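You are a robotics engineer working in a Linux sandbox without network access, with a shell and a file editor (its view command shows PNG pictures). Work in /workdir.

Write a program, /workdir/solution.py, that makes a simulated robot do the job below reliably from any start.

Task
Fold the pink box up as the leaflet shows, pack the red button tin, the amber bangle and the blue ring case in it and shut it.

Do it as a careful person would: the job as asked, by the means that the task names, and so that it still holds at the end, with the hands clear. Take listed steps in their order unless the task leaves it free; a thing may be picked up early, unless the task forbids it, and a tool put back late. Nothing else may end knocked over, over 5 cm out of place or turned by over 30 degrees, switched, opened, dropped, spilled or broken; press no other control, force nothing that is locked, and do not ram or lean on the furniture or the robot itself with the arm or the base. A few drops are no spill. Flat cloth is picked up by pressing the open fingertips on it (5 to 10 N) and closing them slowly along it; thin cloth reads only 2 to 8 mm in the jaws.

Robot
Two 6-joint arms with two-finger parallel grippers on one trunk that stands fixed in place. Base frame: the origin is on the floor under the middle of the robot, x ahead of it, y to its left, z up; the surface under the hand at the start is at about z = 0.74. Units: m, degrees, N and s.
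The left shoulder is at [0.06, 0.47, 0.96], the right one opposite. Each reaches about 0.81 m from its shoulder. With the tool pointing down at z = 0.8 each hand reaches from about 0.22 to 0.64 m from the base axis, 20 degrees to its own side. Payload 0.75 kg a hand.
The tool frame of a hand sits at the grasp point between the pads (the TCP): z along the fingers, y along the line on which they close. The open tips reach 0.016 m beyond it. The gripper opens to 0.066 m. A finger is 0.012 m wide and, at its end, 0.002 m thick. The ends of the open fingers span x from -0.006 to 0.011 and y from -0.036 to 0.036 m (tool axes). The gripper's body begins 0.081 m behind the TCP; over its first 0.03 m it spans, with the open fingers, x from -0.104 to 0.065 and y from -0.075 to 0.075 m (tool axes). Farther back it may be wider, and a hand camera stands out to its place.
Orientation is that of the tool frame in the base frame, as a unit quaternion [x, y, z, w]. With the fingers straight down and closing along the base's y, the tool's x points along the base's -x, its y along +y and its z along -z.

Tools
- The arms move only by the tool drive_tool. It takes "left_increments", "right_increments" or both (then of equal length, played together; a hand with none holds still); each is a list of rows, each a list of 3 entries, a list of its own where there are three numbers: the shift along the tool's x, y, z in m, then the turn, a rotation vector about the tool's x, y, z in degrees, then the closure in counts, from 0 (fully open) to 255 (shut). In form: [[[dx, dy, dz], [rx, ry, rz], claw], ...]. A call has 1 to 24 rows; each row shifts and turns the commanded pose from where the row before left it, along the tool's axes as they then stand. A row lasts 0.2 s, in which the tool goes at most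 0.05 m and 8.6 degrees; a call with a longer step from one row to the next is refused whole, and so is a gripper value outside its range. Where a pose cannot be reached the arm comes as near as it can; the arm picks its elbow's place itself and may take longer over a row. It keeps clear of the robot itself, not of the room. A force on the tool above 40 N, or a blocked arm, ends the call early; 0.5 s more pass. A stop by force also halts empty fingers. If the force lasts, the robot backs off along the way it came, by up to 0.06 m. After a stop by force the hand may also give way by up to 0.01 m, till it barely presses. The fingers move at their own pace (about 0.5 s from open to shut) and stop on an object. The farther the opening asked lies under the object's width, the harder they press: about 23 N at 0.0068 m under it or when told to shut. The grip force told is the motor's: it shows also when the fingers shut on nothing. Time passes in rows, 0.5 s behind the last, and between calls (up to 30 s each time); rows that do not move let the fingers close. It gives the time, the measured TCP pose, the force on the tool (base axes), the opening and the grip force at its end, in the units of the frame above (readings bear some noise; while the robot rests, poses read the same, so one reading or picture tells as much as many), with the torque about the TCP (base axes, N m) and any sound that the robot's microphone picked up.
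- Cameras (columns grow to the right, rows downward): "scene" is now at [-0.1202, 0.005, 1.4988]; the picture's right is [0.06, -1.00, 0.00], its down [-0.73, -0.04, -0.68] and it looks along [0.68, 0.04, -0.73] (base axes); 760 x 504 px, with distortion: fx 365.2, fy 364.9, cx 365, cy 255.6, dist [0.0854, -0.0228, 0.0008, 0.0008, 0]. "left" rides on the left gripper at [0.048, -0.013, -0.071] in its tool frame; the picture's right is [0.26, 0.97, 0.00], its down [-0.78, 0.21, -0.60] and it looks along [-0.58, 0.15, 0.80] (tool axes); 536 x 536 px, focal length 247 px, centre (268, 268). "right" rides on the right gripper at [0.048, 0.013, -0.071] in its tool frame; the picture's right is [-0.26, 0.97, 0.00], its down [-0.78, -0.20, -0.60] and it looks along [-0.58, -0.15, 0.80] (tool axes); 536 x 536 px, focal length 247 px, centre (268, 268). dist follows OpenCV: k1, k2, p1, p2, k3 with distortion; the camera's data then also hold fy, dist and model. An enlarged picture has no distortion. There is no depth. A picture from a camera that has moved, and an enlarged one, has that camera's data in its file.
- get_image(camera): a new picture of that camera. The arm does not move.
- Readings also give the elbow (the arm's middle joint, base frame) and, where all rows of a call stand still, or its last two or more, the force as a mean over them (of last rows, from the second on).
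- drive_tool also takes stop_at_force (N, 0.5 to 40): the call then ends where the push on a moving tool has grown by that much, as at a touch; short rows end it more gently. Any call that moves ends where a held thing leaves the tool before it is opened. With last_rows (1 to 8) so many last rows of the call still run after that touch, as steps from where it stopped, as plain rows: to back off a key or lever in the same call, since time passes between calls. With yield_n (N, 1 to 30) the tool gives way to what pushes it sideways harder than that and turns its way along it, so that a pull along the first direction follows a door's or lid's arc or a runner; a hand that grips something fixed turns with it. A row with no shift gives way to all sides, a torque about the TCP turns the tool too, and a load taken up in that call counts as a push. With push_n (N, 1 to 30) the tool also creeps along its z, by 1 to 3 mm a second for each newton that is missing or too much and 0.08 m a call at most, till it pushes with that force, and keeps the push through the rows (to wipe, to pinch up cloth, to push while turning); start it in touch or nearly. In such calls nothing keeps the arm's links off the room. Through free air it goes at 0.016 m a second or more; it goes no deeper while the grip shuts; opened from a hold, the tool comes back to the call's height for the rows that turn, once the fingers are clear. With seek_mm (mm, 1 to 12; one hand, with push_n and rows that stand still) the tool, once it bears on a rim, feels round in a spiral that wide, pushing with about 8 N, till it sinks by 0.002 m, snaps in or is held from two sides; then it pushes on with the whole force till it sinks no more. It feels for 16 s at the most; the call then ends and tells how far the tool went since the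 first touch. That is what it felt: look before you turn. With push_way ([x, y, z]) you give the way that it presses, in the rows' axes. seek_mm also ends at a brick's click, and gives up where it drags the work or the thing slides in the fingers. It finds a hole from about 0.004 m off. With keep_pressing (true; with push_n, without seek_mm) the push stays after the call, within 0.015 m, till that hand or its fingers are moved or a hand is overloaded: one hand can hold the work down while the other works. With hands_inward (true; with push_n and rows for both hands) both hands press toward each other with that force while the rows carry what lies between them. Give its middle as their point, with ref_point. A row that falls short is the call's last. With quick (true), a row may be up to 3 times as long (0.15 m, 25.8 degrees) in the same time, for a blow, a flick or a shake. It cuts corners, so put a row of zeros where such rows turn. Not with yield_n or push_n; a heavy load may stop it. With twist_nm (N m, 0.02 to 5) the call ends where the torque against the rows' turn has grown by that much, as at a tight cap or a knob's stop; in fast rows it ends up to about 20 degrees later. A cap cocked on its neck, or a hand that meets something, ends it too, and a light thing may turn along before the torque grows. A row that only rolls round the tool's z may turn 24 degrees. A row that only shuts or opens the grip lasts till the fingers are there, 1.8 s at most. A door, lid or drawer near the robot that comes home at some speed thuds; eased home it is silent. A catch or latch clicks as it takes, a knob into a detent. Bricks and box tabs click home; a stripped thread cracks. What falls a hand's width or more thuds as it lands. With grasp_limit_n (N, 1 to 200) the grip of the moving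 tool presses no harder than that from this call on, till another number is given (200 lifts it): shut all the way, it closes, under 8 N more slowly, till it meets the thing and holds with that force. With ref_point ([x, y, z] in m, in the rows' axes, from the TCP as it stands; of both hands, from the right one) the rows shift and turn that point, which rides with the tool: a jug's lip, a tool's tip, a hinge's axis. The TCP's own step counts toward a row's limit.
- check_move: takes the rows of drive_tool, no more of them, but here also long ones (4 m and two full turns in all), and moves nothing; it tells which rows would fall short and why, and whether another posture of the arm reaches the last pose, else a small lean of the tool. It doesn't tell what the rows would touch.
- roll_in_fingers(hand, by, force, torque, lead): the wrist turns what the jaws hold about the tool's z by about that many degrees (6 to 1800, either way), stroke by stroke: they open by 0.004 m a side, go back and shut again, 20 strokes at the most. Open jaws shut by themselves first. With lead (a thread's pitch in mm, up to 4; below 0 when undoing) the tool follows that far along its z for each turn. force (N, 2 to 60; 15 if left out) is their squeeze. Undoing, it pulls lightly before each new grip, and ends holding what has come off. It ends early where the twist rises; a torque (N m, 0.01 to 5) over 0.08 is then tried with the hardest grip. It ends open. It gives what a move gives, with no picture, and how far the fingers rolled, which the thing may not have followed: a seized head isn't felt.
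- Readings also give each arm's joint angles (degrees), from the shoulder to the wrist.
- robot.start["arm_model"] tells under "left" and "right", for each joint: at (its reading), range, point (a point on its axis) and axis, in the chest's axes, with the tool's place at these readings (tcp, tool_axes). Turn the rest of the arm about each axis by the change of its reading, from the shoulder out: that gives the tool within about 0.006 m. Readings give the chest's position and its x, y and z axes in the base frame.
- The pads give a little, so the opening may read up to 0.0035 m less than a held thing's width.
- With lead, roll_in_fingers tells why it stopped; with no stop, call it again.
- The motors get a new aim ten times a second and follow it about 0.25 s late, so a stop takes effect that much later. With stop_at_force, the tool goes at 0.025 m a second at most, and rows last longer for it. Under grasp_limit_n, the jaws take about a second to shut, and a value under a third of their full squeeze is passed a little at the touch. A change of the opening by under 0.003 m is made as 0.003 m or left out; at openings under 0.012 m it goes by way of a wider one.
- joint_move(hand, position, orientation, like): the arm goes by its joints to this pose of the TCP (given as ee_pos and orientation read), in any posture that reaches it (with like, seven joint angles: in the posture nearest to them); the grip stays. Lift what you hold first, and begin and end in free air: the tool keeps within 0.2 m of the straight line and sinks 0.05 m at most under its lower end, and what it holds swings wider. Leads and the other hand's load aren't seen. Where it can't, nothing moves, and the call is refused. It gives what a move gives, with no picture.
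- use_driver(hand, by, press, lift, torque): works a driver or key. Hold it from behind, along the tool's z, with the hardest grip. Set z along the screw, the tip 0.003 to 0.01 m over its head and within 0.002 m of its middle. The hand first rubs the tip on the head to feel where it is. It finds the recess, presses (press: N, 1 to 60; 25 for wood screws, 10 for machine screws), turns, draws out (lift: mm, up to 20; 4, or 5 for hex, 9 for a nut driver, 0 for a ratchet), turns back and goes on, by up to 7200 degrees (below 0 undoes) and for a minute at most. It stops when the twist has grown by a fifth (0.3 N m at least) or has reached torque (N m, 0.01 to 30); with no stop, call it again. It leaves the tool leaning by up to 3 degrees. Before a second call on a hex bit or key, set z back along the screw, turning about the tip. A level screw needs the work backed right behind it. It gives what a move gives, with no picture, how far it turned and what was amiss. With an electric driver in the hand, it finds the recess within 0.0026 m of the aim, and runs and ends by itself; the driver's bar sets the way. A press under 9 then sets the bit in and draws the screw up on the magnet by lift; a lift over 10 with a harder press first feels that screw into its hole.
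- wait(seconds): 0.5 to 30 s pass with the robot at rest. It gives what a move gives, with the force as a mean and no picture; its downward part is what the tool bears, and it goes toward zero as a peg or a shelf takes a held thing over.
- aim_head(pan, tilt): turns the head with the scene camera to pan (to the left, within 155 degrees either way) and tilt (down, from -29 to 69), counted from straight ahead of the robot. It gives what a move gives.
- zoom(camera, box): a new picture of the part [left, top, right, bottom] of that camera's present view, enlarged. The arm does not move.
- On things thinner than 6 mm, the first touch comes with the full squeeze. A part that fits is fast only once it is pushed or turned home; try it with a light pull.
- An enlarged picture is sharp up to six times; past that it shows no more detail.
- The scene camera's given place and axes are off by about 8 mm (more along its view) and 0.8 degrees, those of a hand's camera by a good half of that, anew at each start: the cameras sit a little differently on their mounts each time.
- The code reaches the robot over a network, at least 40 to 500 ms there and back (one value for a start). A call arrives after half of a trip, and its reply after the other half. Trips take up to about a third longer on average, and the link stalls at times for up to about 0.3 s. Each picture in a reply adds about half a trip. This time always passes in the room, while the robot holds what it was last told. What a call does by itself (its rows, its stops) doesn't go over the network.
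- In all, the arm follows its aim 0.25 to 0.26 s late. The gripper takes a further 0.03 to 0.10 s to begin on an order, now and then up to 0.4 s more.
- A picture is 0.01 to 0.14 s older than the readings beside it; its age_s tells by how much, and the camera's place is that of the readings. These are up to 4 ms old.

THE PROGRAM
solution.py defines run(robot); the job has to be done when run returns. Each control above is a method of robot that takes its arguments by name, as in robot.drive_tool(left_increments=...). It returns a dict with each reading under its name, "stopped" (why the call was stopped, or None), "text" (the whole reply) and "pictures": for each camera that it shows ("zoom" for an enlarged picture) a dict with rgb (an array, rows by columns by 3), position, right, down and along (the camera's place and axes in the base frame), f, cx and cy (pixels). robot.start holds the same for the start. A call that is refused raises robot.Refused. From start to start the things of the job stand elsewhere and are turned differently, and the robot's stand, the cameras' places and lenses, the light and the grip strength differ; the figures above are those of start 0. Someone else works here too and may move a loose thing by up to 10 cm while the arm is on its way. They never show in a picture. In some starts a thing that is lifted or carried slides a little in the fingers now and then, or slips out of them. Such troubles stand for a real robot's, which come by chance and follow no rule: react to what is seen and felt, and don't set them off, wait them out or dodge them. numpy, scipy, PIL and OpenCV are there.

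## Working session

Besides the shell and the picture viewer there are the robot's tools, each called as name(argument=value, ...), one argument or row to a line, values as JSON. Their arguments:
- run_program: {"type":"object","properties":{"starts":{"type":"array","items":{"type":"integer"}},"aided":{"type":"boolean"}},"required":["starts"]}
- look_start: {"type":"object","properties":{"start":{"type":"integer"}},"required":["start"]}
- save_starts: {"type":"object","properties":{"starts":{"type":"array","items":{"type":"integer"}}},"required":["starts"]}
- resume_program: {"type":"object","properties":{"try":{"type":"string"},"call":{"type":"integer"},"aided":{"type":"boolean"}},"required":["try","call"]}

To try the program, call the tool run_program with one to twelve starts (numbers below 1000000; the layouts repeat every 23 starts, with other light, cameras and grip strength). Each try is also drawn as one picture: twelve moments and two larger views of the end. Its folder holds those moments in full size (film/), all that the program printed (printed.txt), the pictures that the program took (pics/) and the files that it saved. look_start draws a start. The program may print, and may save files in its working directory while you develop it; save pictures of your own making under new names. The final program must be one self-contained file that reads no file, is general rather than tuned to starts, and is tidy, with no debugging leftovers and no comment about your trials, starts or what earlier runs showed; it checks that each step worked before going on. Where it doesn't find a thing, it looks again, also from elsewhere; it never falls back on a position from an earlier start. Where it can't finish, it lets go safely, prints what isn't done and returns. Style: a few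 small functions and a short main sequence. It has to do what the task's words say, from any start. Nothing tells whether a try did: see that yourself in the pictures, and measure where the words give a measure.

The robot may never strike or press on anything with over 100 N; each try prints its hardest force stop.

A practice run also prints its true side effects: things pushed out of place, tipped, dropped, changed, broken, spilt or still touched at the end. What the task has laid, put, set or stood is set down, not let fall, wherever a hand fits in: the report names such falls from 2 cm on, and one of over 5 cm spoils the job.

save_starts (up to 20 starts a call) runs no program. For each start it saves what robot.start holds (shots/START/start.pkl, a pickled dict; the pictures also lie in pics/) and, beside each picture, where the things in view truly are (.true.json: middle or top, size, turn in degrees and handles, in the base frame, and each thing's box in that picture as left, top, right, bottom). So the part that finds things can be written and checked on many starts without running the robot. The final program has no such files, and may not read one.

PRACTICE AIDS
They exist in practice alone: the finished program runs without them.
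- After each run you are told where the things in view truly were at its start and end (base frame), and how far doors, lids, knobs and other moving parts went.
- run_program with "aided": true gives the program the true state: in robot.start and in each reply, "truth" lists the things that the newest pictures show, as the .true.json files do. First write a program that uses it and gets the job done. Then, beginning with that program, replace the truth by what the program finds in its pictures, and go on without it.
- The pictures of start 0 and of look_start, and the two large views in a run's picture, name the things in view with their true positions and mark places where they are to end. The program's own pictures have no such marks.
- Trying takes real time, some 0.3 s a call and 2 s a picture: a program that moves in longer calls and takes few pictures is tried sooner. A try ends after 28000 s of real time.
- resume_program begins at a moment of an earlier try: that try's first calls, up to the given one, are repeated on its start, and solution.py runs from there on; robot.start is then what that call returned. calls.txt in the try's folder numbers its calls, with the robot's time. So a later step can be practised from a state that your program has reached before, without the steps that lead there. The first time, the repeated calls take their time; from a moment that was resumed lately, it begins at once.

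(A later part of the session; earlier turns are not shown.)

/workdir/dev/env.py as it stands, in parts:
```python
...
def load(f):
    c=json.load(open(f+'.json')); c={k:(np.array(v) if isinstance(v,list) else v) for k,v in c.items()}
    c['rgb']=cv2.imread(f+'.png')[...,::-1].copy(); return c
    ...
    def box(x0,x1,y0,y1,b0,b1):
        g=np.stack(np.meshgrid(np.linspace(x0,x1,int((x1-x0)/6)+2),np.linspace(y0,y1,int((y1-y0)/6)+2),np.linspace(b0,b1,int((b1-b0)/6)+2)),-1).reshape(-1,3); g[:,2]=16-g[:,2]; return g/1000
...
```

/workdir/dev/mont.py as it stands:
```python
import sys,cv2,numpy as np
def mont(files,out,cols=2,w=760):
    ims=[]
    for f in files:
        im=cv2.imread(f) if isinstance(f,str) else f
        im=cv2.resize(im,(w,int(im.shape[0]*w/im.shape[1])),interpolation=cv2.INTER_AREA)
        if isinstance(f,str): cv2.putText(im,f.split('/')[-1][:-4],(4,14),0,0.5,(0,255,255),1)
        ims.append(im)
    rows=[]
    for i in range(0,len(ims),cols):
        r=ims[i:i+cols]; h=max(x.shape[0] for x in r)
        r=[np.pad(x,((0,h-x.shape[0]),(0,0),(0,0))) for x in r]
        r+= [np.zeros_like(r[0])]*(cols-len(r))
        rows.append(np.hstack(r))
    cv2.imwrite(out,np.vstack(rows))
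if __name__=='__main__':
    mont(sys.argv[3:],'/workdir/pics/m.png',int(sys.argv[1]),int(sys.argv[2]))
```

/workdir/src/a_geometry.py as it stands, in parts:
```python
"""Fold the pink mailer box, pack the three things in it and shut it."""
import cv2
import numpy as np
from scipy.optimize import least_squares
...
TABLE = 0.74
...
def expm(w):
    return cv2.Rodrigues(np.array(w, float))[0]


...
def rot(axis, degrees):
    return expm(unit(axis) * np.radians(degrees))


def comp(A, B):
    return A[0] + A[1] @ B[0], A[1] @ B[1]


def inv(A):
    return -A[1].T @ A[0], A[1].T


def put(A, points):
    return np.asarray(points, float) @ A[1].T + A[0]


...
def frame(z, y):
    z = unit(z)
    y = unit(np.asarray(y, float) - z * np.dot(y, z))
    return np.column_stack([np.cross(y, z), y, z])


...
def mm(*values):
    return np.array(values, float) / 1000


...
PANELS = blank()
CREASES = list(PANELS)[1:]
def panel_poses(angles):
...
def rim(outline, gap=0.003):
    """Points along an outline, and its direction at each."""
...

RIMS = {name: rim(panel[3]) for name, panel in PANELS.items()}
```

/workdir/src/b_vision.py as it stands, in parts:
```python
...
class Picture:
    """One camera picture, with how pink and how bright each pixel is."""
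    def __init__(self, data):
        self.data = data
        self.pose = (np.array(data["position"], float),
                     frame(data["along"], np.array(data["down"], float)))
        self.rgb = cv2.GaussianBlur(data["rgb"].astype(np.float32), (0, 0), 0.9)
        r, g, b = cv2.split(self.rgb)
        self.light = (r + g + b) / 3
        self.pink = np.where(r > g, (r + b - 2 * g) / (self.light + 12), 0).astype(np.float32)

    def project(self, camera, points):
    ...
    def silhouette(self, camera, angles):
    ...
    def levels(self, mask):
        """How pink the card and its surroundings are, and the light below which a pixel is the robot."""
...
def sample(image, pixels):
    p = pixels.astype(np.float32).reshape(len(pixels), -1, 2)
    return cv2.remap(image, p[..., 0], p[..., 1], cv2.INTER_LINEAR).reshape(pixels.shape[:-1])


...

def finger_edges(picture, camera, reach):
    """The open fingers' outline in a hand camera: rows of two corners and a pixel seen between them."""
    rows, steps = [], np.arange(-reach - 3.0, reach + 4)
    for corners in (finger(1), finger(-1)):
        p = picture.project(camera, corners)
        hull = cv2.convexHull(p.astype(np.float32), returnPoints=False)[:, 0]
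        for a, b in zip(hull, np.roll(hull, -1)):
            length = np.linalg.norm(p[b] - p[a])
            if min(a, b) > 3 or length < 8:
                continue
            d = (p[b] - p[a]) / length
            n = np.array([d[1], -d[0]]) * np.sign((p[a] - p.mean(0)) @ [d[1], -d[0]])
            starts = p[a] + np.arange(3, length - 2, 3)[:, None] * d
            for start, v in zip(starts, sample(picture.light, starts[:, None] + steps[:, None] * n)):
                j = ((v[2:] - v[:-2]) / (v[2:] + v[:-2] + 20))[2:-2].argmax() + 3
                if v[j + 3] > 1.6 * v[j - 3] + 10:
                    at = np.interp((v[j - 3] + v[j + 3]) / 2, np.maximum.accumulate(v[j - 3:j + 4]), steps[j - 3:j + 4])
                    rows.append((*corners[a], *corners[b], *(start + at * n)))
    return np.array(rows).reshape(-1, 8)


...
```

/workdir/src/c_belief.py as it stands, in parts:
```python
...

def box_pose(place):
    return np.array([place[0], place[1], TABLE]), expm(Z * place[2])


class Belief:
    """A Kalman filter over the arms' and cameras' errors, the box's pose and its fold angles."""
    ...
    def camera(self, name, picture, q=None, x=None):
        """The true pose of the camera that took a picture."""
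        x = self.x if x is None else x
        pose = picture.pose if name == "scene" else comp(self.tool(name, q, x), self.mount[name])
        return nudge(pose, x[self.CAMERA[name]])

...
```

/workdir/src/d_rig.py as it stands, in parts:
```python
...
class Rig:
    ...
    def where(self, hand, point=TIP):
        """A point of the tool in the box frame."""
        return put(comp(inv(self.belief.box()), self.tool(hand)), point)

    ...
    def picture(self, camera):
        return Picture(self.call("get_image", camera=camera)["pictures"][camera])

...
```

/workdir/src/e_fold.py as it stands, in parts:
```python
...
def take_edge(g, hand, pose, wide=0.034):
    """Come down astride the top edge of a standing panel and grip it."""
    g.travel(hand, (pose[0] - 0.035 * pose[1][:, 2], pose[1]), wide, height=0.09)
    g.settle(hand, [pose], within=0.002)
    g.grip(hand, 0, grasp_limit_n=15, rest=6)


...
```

View /workdir/pics/m.png

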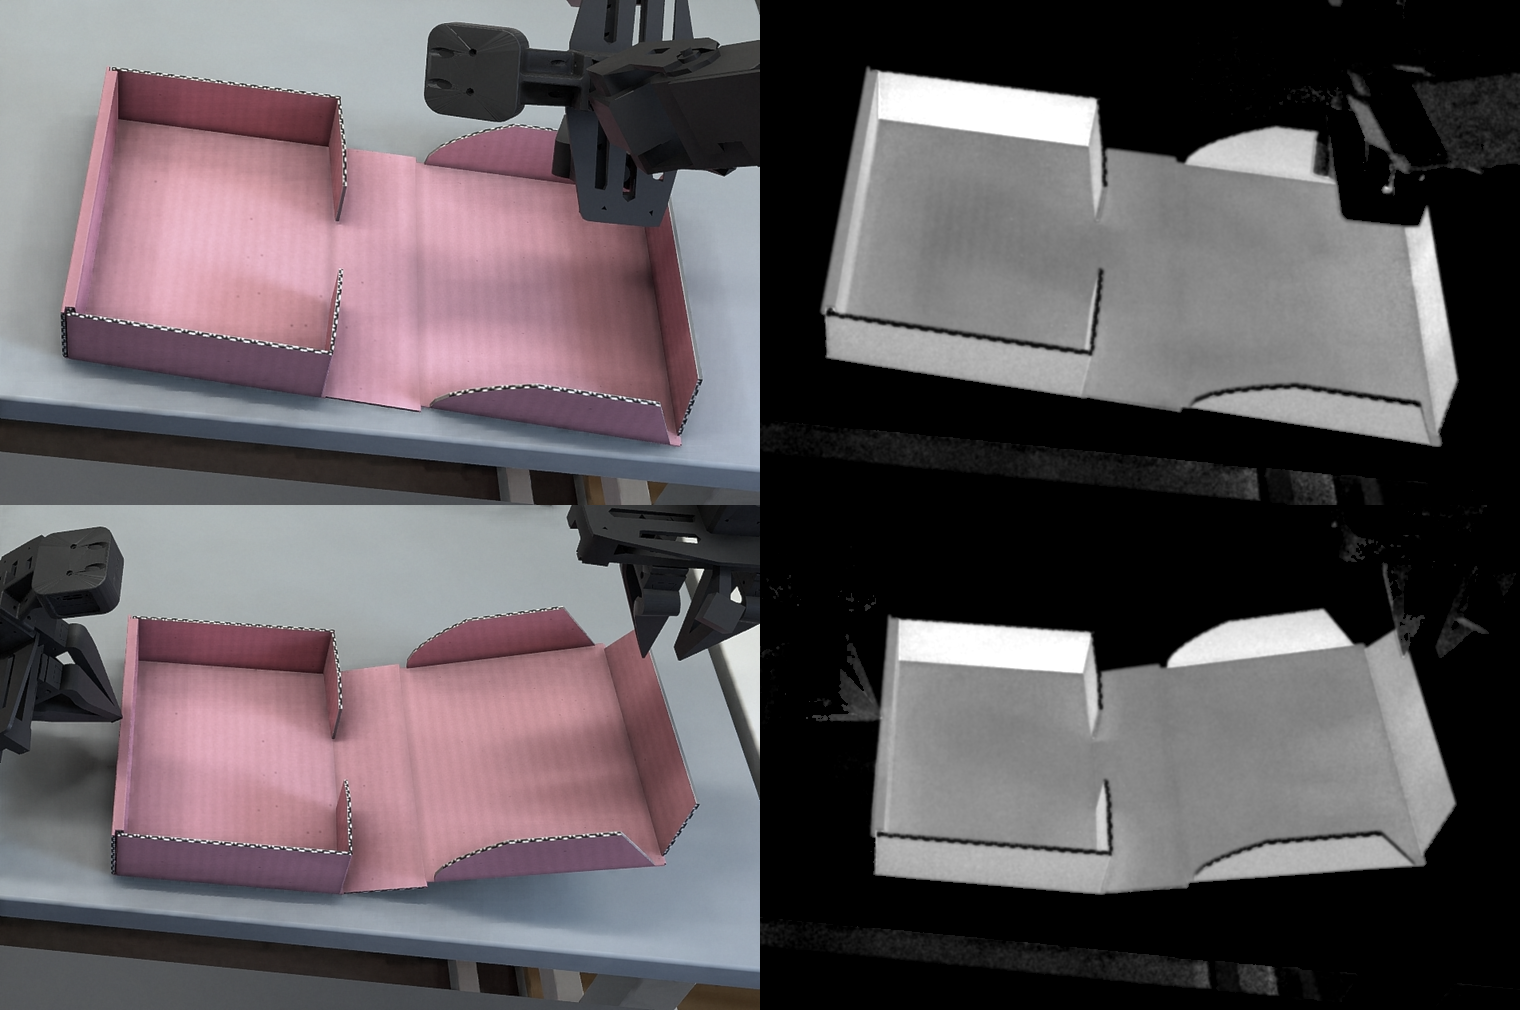

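```bash
cd /workdir && ls shots/0 shots/0/pics; cat > dev/t9.py <<'E'
exec(open('/workdir/dev/env.py').read())
ims=[]
for s in range(12):
    f=glob.glob(f'shots/{s}/**/*scene.png',recursive=True)[0]; im=cv2.imread(f)
    ims.append(cv2.resize(im[120:400,60:480],None,fx=1.0,fy=1.0,interpolation=cv2.INTER_CUBIC))
cv2.imwrite('pics/m.png',np.vstack([np.hstack(ims[i:i+4]) for i in (0,4,8)]))
T=json.load(open(glob.glob(f'shots/5/**/*scene.true.json',recursive=True)[0]))
for t in T:
    if 'pink box ' not in t['name'] or 'lid' in t['name']: print(t)
E
python3 dev/t9.py
```

```text
shots/0:
pics
start.pkl

shots/0/pics:
000_left.json
000_left.png
000_left.true.json
000_right.json
000_right.png
000_right.true.json
000_scene.json
000_scene.png
000_scene.true.jsonTraceback (most recent call last):
  File "/workdir/dev/t9.py", line 9, in <module>
    if 'pink box ' not in t['name'] or 'lid' in t['name']: print(t)
                          ~^^^^^^^^
TypeError: string indices must be integers, not 'str'
```

View /workdir/pics/m.png

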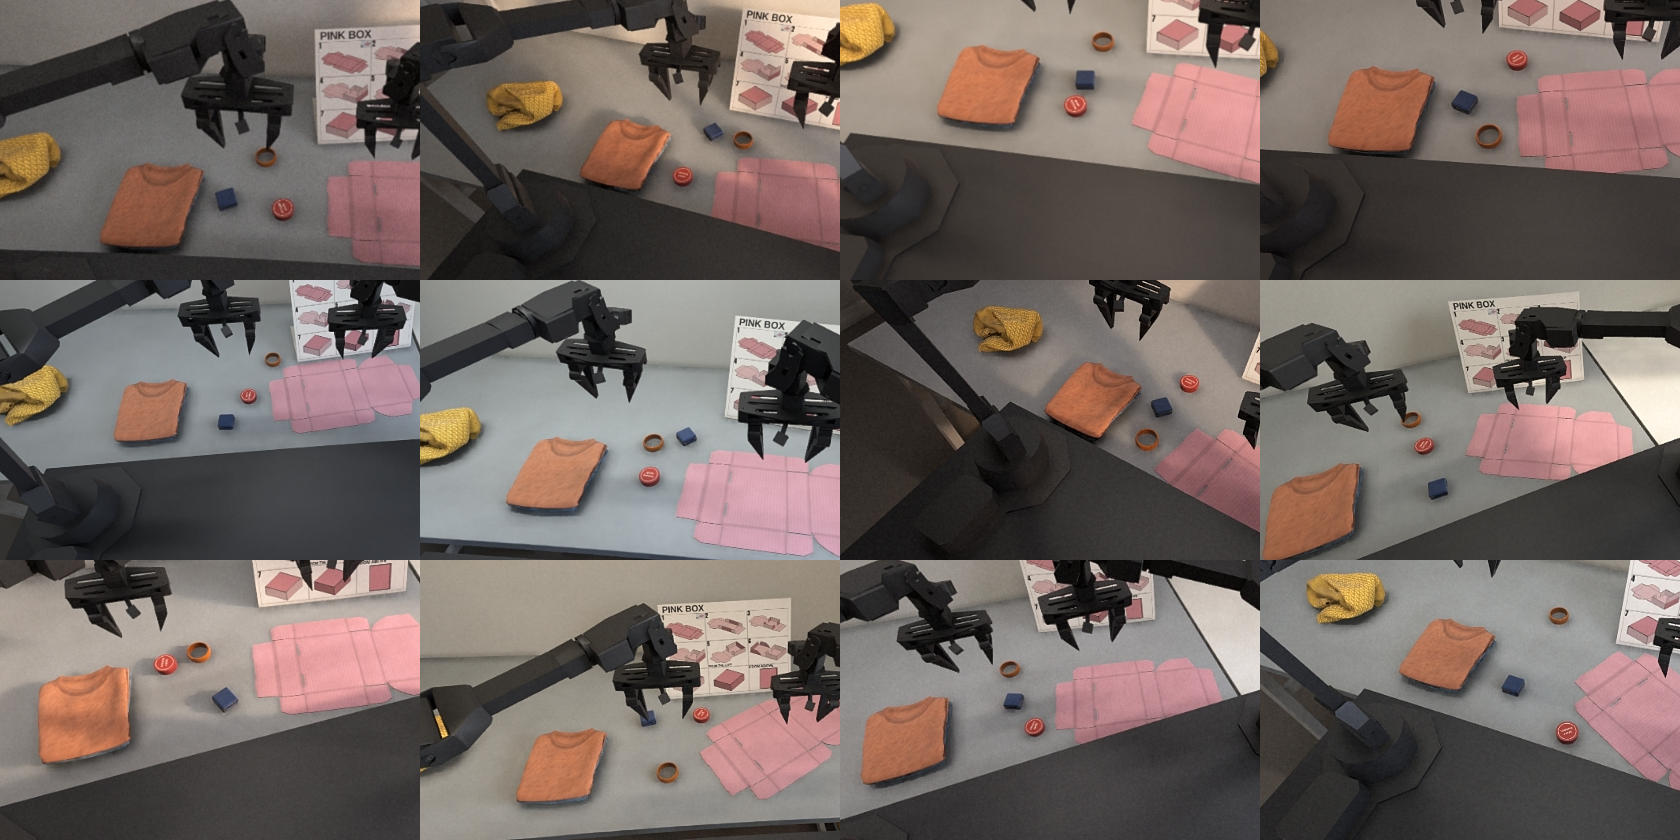

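```bash
cd /workdir && cat > dev/t9.py <<'E'
exec(open('/workdir/dev/env.py').read())
T=json.load(open('shots/5/pics/000_scene.true.json'))
for t in T['things']:
    if 'pink box ' not in t['name'] or t['name'].endswith('lid'): print(t)
def balance(rgb):
    top,low=rgb.max(2),rgb.min(2); grey=(top-low<0.25*top)&(top>np.median(top))
    w=np.median(rgb[grey],0); return rgb/w, w
for s in range(12):
  for cam in('scene','left'):
    p=Picture(load(f'shots/{s}/pics/000_{cam}')); im,w=balance(p.rgb); hsv=cv2.cvtColor(im,cv2.COLOR_RGB2HSV)
    o=f'{s} {cam[0]} {w.round()}'
    for t in json.load(open(f'shots/{s}/pics/000_{cam}.true.json'))['things']:
        if t['name'] in('red button tin','amber bangle','blue ring case','pink box','small folded orange t-shirt'):
            l,tp,r,b=[int(round(v)) for v in t['box']]; c=hsv[max(tp,0):b,max(l,0):r].reshape(-1,3); c=c[c[:,1]>0.6*np.percentile(c[:,1],90)]
            h=(c[:,0]+90)%360-90
            o+=f" |{t['name'].split()[-1][:3]} h{np.percentile(h,10):.0f}..{np.percentile(h,90):.0f} s{np.median(c[:,1]):.2f} v{np.median(c[:,2]):.2f}"
    print(o)
E
python3 dev/t9.py
```

```text
{'name': 'pink box', 'centre': [0.416, -0.016, 0.741], 'size': [0.172, 0.151, 0.002], 'yaw': 178.0, 'tilt': 0, 'foot_top_z': [0.74, 0.742], 'box': [361, 306, 428, 372]}
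{'name': 'red button tin', 'centre': [0.443, 0.259, 0.749], 'size': [0.052, 0.052, 0.019], 'yaw': -97.0, 'tilt': 0, 'foot_top_z': [0.74, 0.759], 'box': [279, 307, 300, 327]}
{'name': 'amber bangle', 'centre': [0.56, 0.279, 0.749], 'size': [0.058, 0.058, 0.018], 'yaw': -93.0, 'tilt': 0, 'foot_top_z': [0.74, 0.758], 'box': [282, 274, 304, 292]}
{'name': 'blue ring case', 'centre': [0.59, 0.191, 0.752], 'size': [0.045, 0.045, 0.024], 'yaw': 130.0, 'tilt': 0, 'foot_top_z': [0.74, 0.764], 'box': [316, 267, 337, 286]}
{'name': 'small folded orange t-shirt', 'centre': [0.44, 0.485, 0.771], 'size': [0.189, 0.229, 0.021], 'yaw': -89.0, 'tilt': 0, 'foot_top_z': [0.758, 0.783], 'box': [145, 276, 247, 349]}
{'name': 'small folded blue t-shirt', 'centre': [0.443, 0.489, 0.75], 'size': [0.189, 0.229, 0.021], 'yaw': -91.0, 'tilt': 0, 'foot_top_z': [0.738, 0.762], 'box': [147, 289, 249, 353]}
{'name': 'pink box lid', 'centre': [0.409, -0.215, 0.741], 'moves': 'turns', 'axis': [-1.0, 0.03, 0.0], 'pivot': [0.412, -0.144, 0.741], 'now': 0.0, 'shut_open': [90.0, 0.0], 'box': [448, 315, 518, 382]}
0 s [165. 150. 142.] |box h-24..-19 s0.25 v0.96 |tin h-1..4 s0.44 v0.82 |ban h20..25 s0.46 v0.54 |cas h220..224 s0.48 v0.50
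0 l [147. 146. 146.] |box h-12..-10 s0.28 v1.11 |tin h3..6 s0.48 v1.07 |ban h19..23 s0.56 v0.79 |cas h222..225 s0.46 v0.60
1 s [188. 169. 151.] |box h-26..-18 s0.26 v0.80 |tin h-1..5 s0.50 v0.79 |ban h20..24 s0.51 v0.52 |cas h223..226 s0.39 v0.52 |t-s h16..19 s0.49 v0.82
1 l [171. 165. 149.] |box h-24..-17 s0.26 v0.94 |tin h-1..5 s0.36 v1.00 |ban h19..22 s0.48 v0.63 |cas h223..224 s0.46 v0.55 |t-s h17..20 s0.50 v0.95
2 s [173. 160. 147.] |box h-13..-11 s0.26 v1.31 |tin h2..5 s0.48 v1.11 |ban h21..23 s0.54 v0.70 |cas h224..229 s0.39 v0.57 |t-s h18..19 s0.51 v1.13Traceback (most recent call last):
  File "/workdir/dev/t9.py", line 14, in <module>
    l,tp,r,b=[int(round(v)) for v in t['box']]; c=hsv[max(tp,0):b,max(l,0):r].reshape(-1,3); c=c[c[:,1]>0.6*np.percentile(c[:,1],90)]
                                     ~^^^^^^^
KeyError: 'box'
```

```bash
cd /workdir && sed -i "s/if t\['name'\] in(/if 'box' in t and t['name'] in(/" dev/t9.py && python3 dev/t9.py | tail -19
```

```text
2 l [144. 136. 128.] |tin h4..7 s0.37 v1.23 |ban h20..23 s0.59 v0.74 |cas h222..224 s0.49 v0.52 |t-s h18..20 s0.53 v1.10
3 s [147. 136. 129.] |box h-12..-9 s0.28 v1.21 |tin h3..6 s0.52 v1.13 |ban h20..23 s0.51 v0.65 |cas h224..227 s0.40 v0.54
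3 l [175. 169. 166.] |box h-13..-12 s0.26 v1.18 |tin h2..5 s0.51 v1.04 |ban h19..23 s0.37 v0.91 |cas h221..223 s0.48 v0.52
4 s [148. 150. 154.] |box h-15..-12 s0.25 v1.27 |tin h2..6 s0.48 v1.10 |ban h21..23 s0.43 v0.69 |cas h221..222 s0.45 v0.56
4 l [132. 129. 127.] |box h-16..-13 s0.26 v1.32 |tin h2..6 s0.45 v1.14 |ban h19..23 s0.56 v0.77 |cas h222..224 s0.50 v0.57
5 s [173. 173. 173.] |box h-19..-13 s0.23 v1.24 |tin h-1..6 s0.48 v1.05 |ban h22..25 s0.47 v0.65 |cas h220..223 s0.38 v0.72 |t-s h20..21 s0.47 v1.11
5 l [192. 190. 187.] |box h-16..-12 s0.24 v1.29 |tin h2..4 s0.42 v1.08 |ban h19..23 s0.48 v0.81 |cas h222..225 s0.42 v0.69 |t-s h19..20 s0.49 v1.10
6 s [137. 125. 117.] |box h-21..-8 s0.27 v1.03 |tin h4..6 s0.54 v1.33 |ban h19..24 s0.59 v0.80 |cas h223..226 s0.44 v0.59 |t-s h17..20 s0.51 v1.23
6 l [157. 148. 141.] |box h-23..-11 s0.26 v0.96 |tin h2..5 s0.55 v1.16 |ban h11..20 s0.34 v0.85 |cas h222..224 s0.53 v0.51 |t-s h17..20 s0.52 v1.10
7 s [162. 157. 146.] |box h-16..-12 s0.26 v1.16 |tin h2..5 s0.49 v0.96 |ban h20..24 s0.51 v0.60 |cas h222..224 s0.46 v0.52
7 l [153. 153. 156.] |box h-14..-11 s0.21 v1.14 |tin h3..9 s0.47 v1.00 |ban h24..28 s0.57 v0.70 |cas h217..218 s0.52 v0.58
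8 s [170. 160. 151.] |box h-11..-9 s0.26 v1.39 |tin h4..6 s0.53 v1.21 |ban h20..25 s0.59 v0.88 |cas h223..226 s0.41 v0.68 |t-s h18..20 s0.50 v1.14
8 l [198. 191. 182.] |tin h3..5 s0.56 v1.12 |ban h19..25 s0.61 v0.93 |cas h222..224 s0.44 v0.68 |t-s h18..20 s0.50 v1.09
9 s [161. 152. 139.] |box h-22..-15 s0.25 v1.27 |tin h1..5 s0.49 v1.12 |ban h21..25 s0.49 v0.77 |cas h223..227 s0.35 v0.56
9 l [162. 159. 152.] |box h-15..-12 s0.26 v1.28 |tin h2..7 s0.49 v1.16 |ban h21..23 s0.48 v0.95 |cas h223..227 s0.37 v0.67
10 s [156. 149. 143.] |box h-20..-17 s0.25 v1.24 |tin h1..4 s0.48 v1.03 |ban h19..23 s0.48 v0.66 |cas h223..226 s0.43 v0.61 |t-s h17..18 s0.48 v1.10
10 l [151. 151. 149.] |box h-14..-12 s0.26 v1.31 |tin h1..5 s0.39 v1.21 |ban h18..23 s0.53 v0.77 |cas h221..224 s0.48 v0.60 |t-s h17..19 s0.50 v1.11
11 s [179. 174. 170.] |box h-16..-13 s0.25 v1.10 |tin h2..5 s0.48 v0.92 |ban h22..25 s0.52 v0.61 |cas h221..224 s0.43 v0.52
11 l [139. 139. 138.] |box h-11..-10 s0.27 v1.28 |ban h20..23 s0.58 v0.70 |cas h222..224 s0.48 v0.55
```

```bash
cd /workdir && for r in 030 033 036 047 050 052 057 058; do echo "--- $r"; sed -n '/^def main/,$p' runs/${r}_start*/solution.py; done 2>/dev/null; grep -l "slide(g,{" runs/*/solution.py | tail -2; cat runs/058_start5/log.txt | head -12
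```

```text
--- 030
def main(g):
    h='right'
    def trial(name,v,w,limit,force,bias,tilts,gap=0.010,side=-1):
        log(name,limit,force,bias)
        p=Pinch(g,h,name,v,w,side,limit,force); out=g.belief.box()[1]@p.out; p.foot=p.crease-gap*p.out
        g.travel(h,p.pose(-2,lift=0.03),OPEN,height=0.03); g.settle(h,[p.pose(-4.5,lift=0.008)]); g.say=lambda *a:0; b0=p.level(); del g.say; p.press(b0,OPEN,force,step=0.002); table=g.where(h,pad(side))[2]
        g.arms[h].claw=255; p.press(b0,OPEN-0.004,force,grasp_limit_n=limit,rest=2); op=op0=p.opening
        for b in tilts:
            g.move(h,[p.pose(b,op)],push=-force*Z-bias*out,point=pad(-side,op),turn=3); op=g.opening(h); a=g.true_angles()[name]
            B=g.where(h,pad(side,op)); A=g.where(h,pad(-side,op)); t=comp(inv(g.belief.box()),g.tool(h))[1]
            corner=0.001+w*np.sin(np.radians(a))-0.001*np.cos(np.radians(a))
            log(f"b{b} {np.degrees(np.arcsin(side*t[2,1])):.1f} a={a} rel {1000*(B[2]-table-corner):.1f} op {op*1000:.1f}/{g.readings['right_gripper_force']} A{(A*1000).round(1)} F{g.force(h).round(0)} S{g.side_force(h)[:2].round(1)} box{g.T['pink box']['centre'][0]}")
            if op<op0-0.015: break
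        g.move(h,[p.pose(b/2,op,0.003)]); g.grip(h,OPEN); g.shift(h,0.03*Z); g.track()
    T=(0,4,8,11,14,17,20,24,28,32,36,40,45)
    trial('far',-0.02,0.052,7,20,0,T)
    trial('far',-0.02,0.052,16,28,0,T)
    trial('far wing',-0.214,0.0443,7,20,-4,T,gap=0.017)
--- 033
def main(g):
    h='right'; name='far'; w=0.052; side=-1
    p=Pinch(g,h,name,-0.02,w,side); p.foot=p.crease-0.010*p.out
    g.travel(h,p.pose(-2,lift=0.03),OPEN,height=0.03); g.settle(h,[p.pose(-4.5,lift=0.008)]); flat=p.level(); table=p.height+np.radians(flat)*0+g.where(h,pad(side))[2]-p.height+np.radians(flat)*OPEN
    log('flat',flat,'table',table,'card',p.height)
    g.move(h,[p.pose(flat,lift=0.008)])
    def P(b,op=OPEN,lift=0,roll=0,yaw=0):
        axes=rot(Z,yaw)@rot(np.cross(p.out,Z),b)@rot(p.out,roll)@frame(-Z,side*p.out)
        return g.at(p.foot+(lift+p.height+0.0021*max(np.sin(np.radians(b)),0)+0.005*abs(np.sin(np.radians(roll))))*Z,axes,pad(-side,op))
    def trial(limit=7,dt=0,turn=3,bias=0,force=22,roll=0,roll2=None,yaw=0):
        g.say=lambda *a:0; g.track(); p.foot=p.crease-0.010*p.out; out=g.belief.box()[1]@p.out; res=[]
        def go(b,op,roll,yaw,bias=0,**o):
            g.move(h,[P(b,op,0,roll,yaw)],push=-force*Z-bias*out,point=pad(-side,op),**o); op=g.opening(h); p.foot=g.where(h,pad(-side,op))*[1,1,0]; a=g.true_angles()[name]
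            zb=min(g.where(h,pad(side,op)+s*0.005*X)[2] for s in (1,-1))
            res.append(f"{a:.1f}:{1000*(zb-table-(0.001+w*np.sin(np.radians(a))-0.001*np.cos(np.radians(a)))):.1f}/{op*1000:.0f}/{g.readings['right_gripper_force']:.0f}"); return op
        g.move(h,[P(flat+dt,OPEN,0.004,roll,yaw)],OPEN,rest=2); go(flat+dt,OPEN,roll,yaw,step=0.002); res=[]
        g.arms[h].opening=0.048; op=go(flat+dt,OPEN-0.004,roll,yaw,grasp_limit_n=limit,rest=2)
        op=go(2,op,roll,yaw,bias,turn=turn)
        if roll2 is not None: op=go(2,op,roll2,yaw,bias,turn=2); roll=roll2; op=go(2,op,roll,-yaw,bias,turn=2); yaw=-yaw
        op=go(8.5,op,roll,yaw,bias,turn=turn)
        log(f'L{limit} dt{dt} t{turn} b{bias} F{force} r{roll},{roll2} y{yaw}',*res)
        g.move(h,[P(0,op,0.002,roll,yaw)]); g.move(h,[P(0,OPEN,0.004)],OPEN)
    for L in (3,5,7,11,16): trial(L,-0.4)
    for L in (5,11): trial(L,-1.0)
    for L in (5,11): trial(L,-0.4,turn=1)
    trial(5,-0.4,bias=3); trial(7,-0.4,force=12); trial(7,-0.4,force=30)
    trial(7,-0.4,roll=12); trial(7,-0.4,roll=-12)
    trial(7,-0.4,roll=12,roll2=-15); trial(7,-0.4,roll=12,roll2=-15,yaw=4); trial(7,-0.4,roll=12,roll2=-15,yaw=-4)
--- 036
def main(g):
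    g.track()
    carry(g,'right','near',np.array([0.385,-0.15,0.0])); g.say('carried'); g.track()
    for wall,s in (('near',-1),('far',1)):
        if s>0: g.move('left',[(np.array([0.3,0.2,0.95]),aim(0,0,90))]); carry(g,'right','far',np.array([0.33,-0.15,0.0])); g.say('carried'); g.track(); g.mark('near_ears')
        hold(g,'left',mm(-58*s,167,2),aim(30,-82+13*s,150)); g.say('hold','left')
        for end in ('back','front'):
            fold_ear(g,wall,end); g.track()
        g.snap(r=0.2); let_go(g,'left')
--- 047
def main(g):
    g.track(); start_front(g,np.array([0.32,-0.115,0.0])); g.track()
    hold(g,'right',mm(0,-46,2),aim(35,90,90),15); g.say('hold','right'); g.mark('started')
    crease_top(g); g.snap(mm(0,70,20),0.1); g.track(); g.mark('creased')
    roll_front(g); g.track(); let_go(g,'right'); g.park('left'); g.snap(mm(0,40,20),0.1); g.track()
--- 050
def main(g):
    roll_front(g); g.track(); let_go(g,'right'); g.park('left'); g.snap(mm(0,40,20),0.1); g.track()
--- 052
def main(g):
    trial(g,18,5,(-2,-1,0,1,2.5,4,6))
    trial(g,26,5,(-2,-1,0,1,2.5,4,6))
    trial(g,26,9,(-2,-1,0,1,2.5,4,6))
    trial(g,18,9,(-2,-1,0,1,2.5,4,6))
--- 057
def main(g):
    for i in range(5):
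        Pinch(g,'right','far wing',-.214,0.0443,-1).stroke(g.belief.angles['far wing'],goal=160); see(g)
        if g.belief.angles['far wing']>80: break
    else: return
    g.mark('wings')
    hold(g,'left',mm(0,72.5,54.5),aim(46,-90,0),16); g.say('hold','left')
    raise_lid(g); g.mark('raised')
    swing_lid(g); g.park('right'); g.park('left'); see(g)
--- 058
def main(g):
    Pinch(g,'right','far wing',-.214,0.0443,-1).stroke(g.belief.angles['far wing'],goal=160); g.park('right'); see(g)
    carry(g,'right','far',np.array([.36,-.05,0])); g.park('right'); see(g)
    hold(g,'left',mm(0,72.5,54.5),aim(46,-90,0),16); g.say('hold','left')
    for w in('far','near'): fold_ear(g,w,'back',157); see(g)
    g.park('right'); see(g)
    g.mark('wings')
    raise_lid(g); g.mark('raised')
    swing_lid(g); g.park('right'); g.park('left'); see(g)
runs/034_start5/solution.py
runs/035_start5/solution.py
653  b-0.7 x1 r [  85.6 -214.9    0.3] F[-3. -2. 18.] op30/4 fW=86 box[-4  1  1]0 
654 wiped x8 r [  83.7 -215.5    6.8] F[ 6.  2. 13.] op28/0 fW=101 box[-4  1  1]0 
655 wiped x7 r [  76.4 -215.6   12.9] F[ 3.  0. 24.] op23/0 fW=126 box[-4  1  1]0 
656 wiped x2 r [  67.1 -214.9   13.1] F[ 5. -0. 28.] op16/0 fW=146 box[-4  1  1]0 
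   STOP 657 stopped in row 5 (right hand): the held thing left the tool; the commanded pose is now the measured one
657 wiped x2 r [  63.5 -213.6   13. ] F[-4. -5. 14.] op5/21 fW=150 box[-1  1  1]0 
658 held    fW=149 box[-1  1  1]0 
662 see     fW=87 box[-5  3  1]-2 
671 see      box[-4  2  1]0 
673 hold    l [ 2.3 74.  55.5] F[-2.  3. 16.] op0/26  box[-4  1  1]0 
677 gripped r [ 52.5 -77.   36.6] F[-0. -1.  4.] op1/17 nFE=91 front=90 box[-3  1  1]0 
678 turned  r [ 73.4 -42.   36.3] F[-4. -5.  0.] op1/17 fBE=156 box[-4  1  1]0 
```

```bash
cd /workdir && cp -r src dev/old/src_062 && python3 - <<'E'
# ---- geometry
s=open('src/a_geometry.py').read()
s=s.replace('''RIMS = {name: rim(panel[3]) for name, panel in PANELS.items()}
''','''RIMS = {name: rim(panel[3]) for name, panel in PANELS.items()}


def cut_edge(name):
    """The points of a panel's rim that lie on no crease."""
    creases = [PANELS[other][1:3] for other in CREASES if name in (other, PANELS[other][0])]
    points = RIMS[name][0]
    return points[np.all([abs((points - at) @ out) > 1e-4 for at, out in creases], 0)]


CUTS = {name: cut_edge(name) for name in CREASES}


def card_points(angles):
    """Points along all the panels' rims, in the box frame."""
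    return np.vstack([put(pose, RIMS[name][0]) for name, pose in panel_poses(angles).items()])


def hidden(eye, points, poses):
    """Which points lie behind a panel, seen from the eye."""
    behind = np.zeros(len(points), bool)
    for name, pose in poses.items():
        e, p, outline = put(inv(pose), eye), put(inv(pose), points), PANELS[name][3][:, :2]
        t = e[2] / (e[2] - p[:, 2:] + 1e-12)
        hit = e[:2] + t * (p[:, :2] - e[:2])
        behind |= ((t > 0) & (t < 0.996) & (hit > outline.min(0)) & (hit < outline.max(0))).all(1)
    return behind


def standing(place):
    """The pose of something that stands on the table at (x, y, yaw)."""
    return np.array([place[0], place[1], TABLE]), expm(Z * place[2])


# ---------------------------------------------------------------- the things to pack


class Thing(NamedTuple):
    """Its hues, corners and width in the jaws, the point where it is gripped and its place in the box."""

    name: str
    hues: tuple
    corners: np.ndarray
    width: float
    grip: np.ndarray
    slot: np.ndarray


def prism(radius, height, sides):
    return np.array([rot(Z, (i + 0.5) * 360 / sides) @ mm(radius, 0, z) for i in range(sides) for z in (0, height)])


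THINGS = (Thing("amber bangle", (13, 38), prism(29, 18, 24), 0.004, mm(0, 27, 6), mm(0, -32, 0)),
          Thing("red button tin", (-4, 12), prism(26, 19, 24), 0.052, mm(0, 0, 6), mm(-43, 17, 0)),
          Thing("blue ring case", (208, 242), prism(31, 24, 4), 0.045, mm(0, 0, 7), mm(43, 20, 0)))
''').replace('''import cv2
''','''from typing import NamedTuple

import cv2
''')
open('src/a_geometry.py','w').write(s)

# ---- vision
s=open('src/b_vision.py').read()
s=s.replace('''        self.pink = np.where(r > g, (r + b - 2 * g) / (self.light + 12), 0).astype(np.float32)
''','''        self.pink = np.where((r > g) & (b > 0.8 * g), (r + b - 2 * g) / (self.light + 12), 0).astype(np.float32)

    def colours(self):
        """Hue, saturation and brightness, with the table's grey taken as white."""
        top, low = self.rgb.max(2), self.rgb.min(2)
        grey = (top - low < 0.2 * top) & (self.pink < 0.12) & (top > 0.5 * np.percentile(top, 90))
        return cv2.split(cv2.cvtColor(self.rgb / np.median(self.rgb[grey], 0), cv2.COLOR_RGB2HSV))

    def table_point(self, camera, pixel, height):
        c = self.data
        ray = camera[1] @ [(pixel[0] + 0.5 - c["cx"]) / c["f"], (pixel[1] + 0.5 - c["cy"]) / c["f"], 1]
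        return camera[0] + ray * (TABLE + height - camera[0][2]) / min(ray[2], -0.01)
''')
s=s.replace('''def finger_edges(''','''CELL = 0.004
PLAN = np.stack(np.meshgrid(np.arange(0.1, 0.9, CELL), np.arange(-0.7, 0.7, CELL), [TABLE], indexing="ij"), -1)[:, :, 0]


def find_card(picture, camera, angles, near):
    """Search the table for the outline of the box: its (x, y, yaw)."""
    evidence = np.where(picture.pink > 0.17, 1.0, np.where(picture.light > 0.55 * np.median(picture.light), -1, 0))
    seen, eye, found = sample(evidence, picture.project(camera, PLAN)), camera[0], []
    for yaw in np.radians(np.arange(-180, 180, 3)):
        shape = np.zeros((171, 171))
        for name, pose in panel_poses(angles).items():
            rays = put(comp(standing([*near, yaw]), pose), PANELS[name][3]) - eye
            cells = (eye[:2] + rays[:, :2] * (TABLE - eye[2]) / rays[:, 2:] - near) / CELL + 85
            cv2.fillPoly(shape, [np.round(cells[:, ::-1]).astype(np.int32)], 1)
        score = cv2.filter2D(seen, -1, shape, borderType=cv2.BORDER_CONSTANT)
        found.append((score.max(), *PLAN[np.unravel_index(score.argmax(), score.shape)][:2], yaw))
    return np.array(max(found)[1:])


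def find_fold(picture, camera, angles, name, choices):
    """Among some angles of a fold, the one that best explains the card's outline and the cut edges seen on it."""
    card, rest, dark = picture.levels(picture.silhouette(camera, angles))
    scale = picture.data["f"] / np.linalg.norm(camera[0])
    pink = np.clip((picture.pink - rest) / (card - rest), 0, 1).astype(np.float32)
    size = 2 * int(0.002 * scale) + 3
    filled = cv2.morphologyEx(pink, cv2.MORPH_CLOSE, np.ones((size, size)))
    robot = cv2.morphologyEx((picture.light < dark) * (pink < 0.9) * 1.0, cv2.MORPH_OPEN, np.ones((size, size)))
    area, lines = (2 * filled - 1) * (1 - robot), cv2.GaussianBlur(filled - pink, (0, 0), 0.0007 * scale)

    def score(angle):
        folds = {**angles, name: angle}
        poses = panel_poses(folds)
        cuts = np.vstack([put(poses[panel], CUTS[panel]) for panel in CUTS])
        cuts = picture.project(camera, cuts[~hidden(camera[0], cuts, poses)])
        return area[picture.silhouette(camera, folds) > 0].sum() + 2e-5 * scale**2 * sample(lines, cuts).sum()

    return max(choices, key=score)


def card_match(picture, camera, angles):
    """The share of the card that is seen where it should be, and the share of what is seen that strays beyond."""
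    mask = picture.silhouette(camera, angles)
    card, rest, dark = picture.levels(mask)
    pink = (picture.pink > (card + rest) / 2) & (picture.light > dark)
    patches = cv2.connectedComponents(cv2.erode(pink.astype(np.uint8), np.ones((3, 3))))[1]
    joined = np.isin(patches, patches[mask > 0]) & (patches > 0)
    strays = joined & (cv2.dilate(mask, np.ones((9, 9))) == 0)
    return (pink & (mask > 0)).sum() / max(mask.sum(), 1), strays.sum() / max(joined.sum(), 1)


def find_thing(picture, camera, thing):
    """Where a thing stands, as (x, y, yaw, height), from the outline of its colour; None if no outline fits it."""
    def misfit(x):
        corners = picture.project(camera, put(standing(x), thing.corners) + x[3] * Z)
        return np.r_[((corners @ ways).max(0) + x[4] - seen) * pixel, x[3] / 3, x[4] * pixel / 2, x[2] / 1e5] * 1000

    hue, colour, light = picture.colours()
    mask = ((hue - thing.hues[0]) % 360 < thing.hues[1] - thing.hues[0]) & (colour > 0.27) & (light > 0.22)
    mask = cv2.morphologyEx(cv2.morphologyEx(mask.astype(np.uint8), cv2.MORPH_OPEN, np.ones((2, 2)), anchor=(0, 0)),
                            cv2.MORPH_CLOSE, np.ones((5, 5)))
    ways, fits = np.array([rot(Z, a)[:2, 0] for a in range(0, 360, 10)]).T, []
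    for contour in cv2.findContours(mask, cv2.RETR_EXTERNAL, cv2.CHAIN_APPROX_NONE)[0]:
        middle = picture.table_point(camera, contour.mean(0)[0], 0.01)
        pixel, seen = (middle - camera[0]) @ camera[1][:, 2] / picture.data["f"], (contour[:, 0] @ ways).max(0)
        if 0.0008 < cv2.contourArea(cv2.convexHull(contour)) * pixel**2 < 0.006:
            fits += [least_squares(misfit, [*middle[:2], yaw, 0, 0], loss="soft_l1", x_scale=[0.001, 0.001, 0.05, 0.001, 1])
                     for yaw in (0, 0.5, 1)]
    best = min(fits, key=lambda fit: fit.cost, default=None)
    return best.x[:4] if best and best.cost < 60 else None


def finger_edges(''')
s=s.replace('''cv2.morphologyEx(cv2.morphologyEx(mask.astype(np.uint8), cv2.MORPH_OPEN, np.ones((2, 2)), anchor=(0, 0)),
                            cv2.MORPH_CLOSE, np.ones((5, 5)))''','''cv2.morphologyEx(cv2.medianBlur(mask.astype(np.uint8), 3), cv2.MORPH_CLOSE, np.ones((5, 5)))''')
open('src/b_vision.py','w').write(s)

s=open('src/c_belief.py').read()
s=s.replace('''def box_pose(place):
    return np.array([place[0], place[1], TABLE]), expm(Z * place[2])


''','').replace('box_pose','standing')
open('src/c_belief.py','w').write(s)
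E
sed -i 's/box_pose/standing/g' src/*.py dev/*.py
cat > dev/t10.py <<'E'
exec(open('/workdir/dev/env.py').read())
for s in range(12):
  for cam in('scene','left'):
    p=Picture(load(f'shots/{s}/pics/000_{cam}')); T={t['name']:t for t in json.load(open(f'shots/{s}/pics/000_{cam}.true.json'))['things']}
    o=f'{s} {cam[0]}'
    if cam=='scene':
        t0=time.time(); x=find_card(p,p.pose,{},np.array([0.38,-0.1])); b=T['pink box']; o+=f" box {((x[:2]-b['centre'][:2])*1000).round()} {(np.degrees(x[2])-b['yaw'])%360-180:.0f} {time.time()-t0:.1f}s"
    else:
      for th in THINGS:
        x=find_thing(p,p.pose,th); t=T.get(th.name)
        o+=f" | {'-' if x is None else ((x[:2]-t['centre'][:2])*1000).round() if t else x} {'' if x is None else round(x[3]*1000)} {'' if x is None or not t or 'case' not in th.name else round((np.degrees(x[2])-t['yaw']+45)%90-45)}"
    print(o)
E
python3 dev/t10.py
```

```text
0 s box [  9. -11.] -1 0.7s
0 l | [ -7. -15.] 0  | [ -3. -17.] 0  | [ -5. -15.] -2 -5
1 s box [ 4. -1.] -1 0.7s
1 l | -   | [12. 16.] 0  | [15.  9.] -1 -3
2 s box [12. -2.] -2 0.7s
2 l | [-8.  6.] 0  | [-5. 17.] 0  | [-3. 12.] -2 -2
3 s box [-20.   9.] -1 0.7s
3 l | -   | [-17. -16.] 0  | [-19. -19.] -2 1
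4 s box [ 0. -8.] 1 0.7s
4 l | [20. -0.] 0  | [14.  4.] 0  | [12.  6.] -1 2
5 s box [  8. -12.] -1 0.7s
5 l | [-19.  -5.] 0  | [-14. -11.] 0  | [-11.  -3.] -2 -1
6 s box [20. -8.] 6 0.7s
6 l | [ -5. -15.] 0  | [  2. -23.] 0  | [  0. -19.] -1 -3
7 s box [-11.   4.] 0 0.7s
7 l | [-8. -9.] 0  | [-4. -6.] 0  | [-3. -4.] -5 -1
8 s box [-11.   2.] -1 0.6s
8 l | [ -7. -17.] 0  | [ -6. -17.] 0  | -  
9 s box [ -3. -11.] 0 0.6s
9 l | [6. 6.] 0  | [7. 3.] 0  | [15.  5.] -2 -16
10 s box [-2. 10.] -2 0.7s
10 l | [13.  5.] 0  | [3. 6.] 0  | [7. 6.] -3 0
11 s box [14.  9.] 0 0.7s
11 l | [ 5. -2.] 0  | -   | [  4. -12.] -2 3
```

```bash
cd /workdir && cat > dev/t11.py <<'E'
exec(open('/workdir/dev/env.py').read())
ims=[]
for s,k in((1,0),(3,0),(8,2),(11,1),(9,2),(7,2)):
    p=Picture(load(f'shots/{s}/pics/000_left')); th=THINGS[k]; T={t['name']:t for t in json.load(open(f'shots/{s}/pics/000_left.true.json'))['things']}
    c=p.project(p.pose,np.array(T[th.name]['centre'])).astype(int); hue,colour,light=p.colours()
    mask=((hue - th.hues[0]) % 360 < th.hues[1] - th.hues[0]) & (colour > 0.27) & (light > 0.22)
    f=lambda im:cv2.resize(cv2.copyMakeBorder(im,50,50,50,50,0)[c[1]:c[1]+100,c[0]:c[0]+100],(260,260),interpolation=0)
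    ims.append(np.vstack([f(p.data['rgb'][...,::-1].copy()),f(cv2.cvtColor(mask.astype(np.uint8)*255,8))]))
cv2.imwrite('pics/m.png',np.hstack(ims))
E
python3 dev/t11.py
```

```text
Traceback (most recent call last):
  File "/workdir/dev/t11.py", line 8, in <module>
    ims.append(np.vstack([f(p.data['rgb'][...,::-1].copy()),f(cv2.cvtColor(mask.astype(np.uint8)*255,8))]))
                          ~^^^^^^^^^^^^^^^^^^^^^^^^^^^^^^^^
  File "/workdir/dev/t11.py", line 7, in <lambda>
    f=lambda im:cv2.resize(cv2.copyMakeBorder(im,50,50,50,50,0)[c[1]:c[1]+100,c[0]:c[0]+100],(260,260),interpolation=0)
                ~~~~~~~~~~^^^^^^^^^^^^^^^^^^^^^^^^^^^^^^^^^^^^^^^^^^^^^^^^^^^^^^^^^^^^^^^^^^^^^^^^^^^^^^^^^^^^^^^^^^^^^
cv2.error: OpenCV(4.12.0) /io/opencv/modules/imgproc/src/resize.cpp:4208: error: (-215:Assertion failed) !ssize.empty() in function 'resize'
```

View /workdir/pics/m.png

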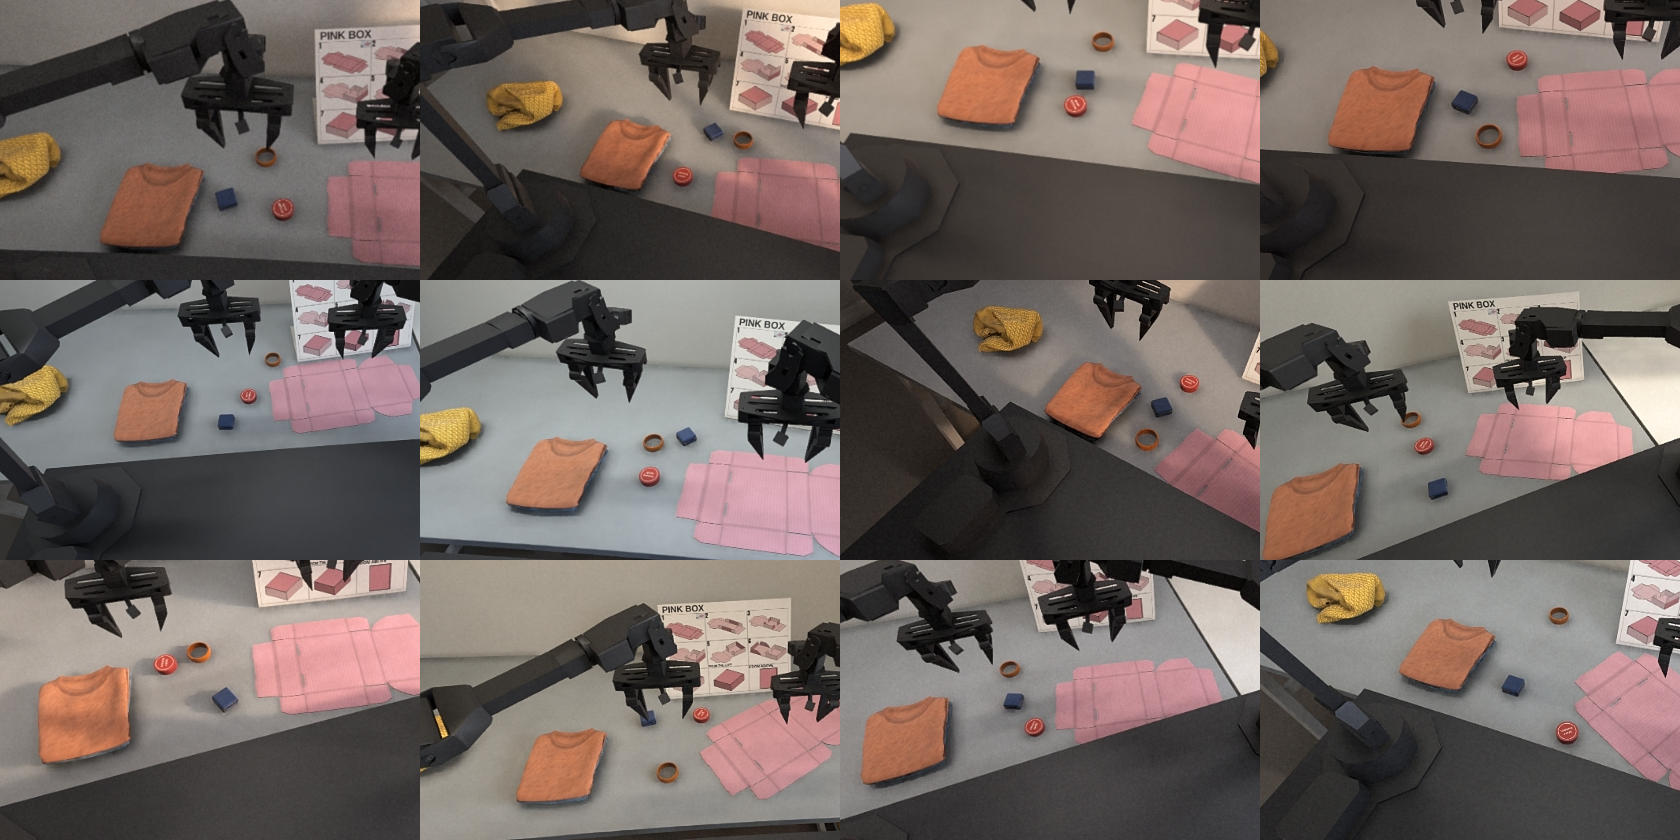

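```bash
cd /workdir && sed -i "s/\.astype(int); hue/.astype(int); print(s,c); c=c.clip(0,535); hue/" dev/t11.py && python3 dev/t11.py
```

```text
1 [175 214]
3 [266  53]
8 [163  39]
11 [ 84 -54]
9 [284 286]
7 [253  79]
```

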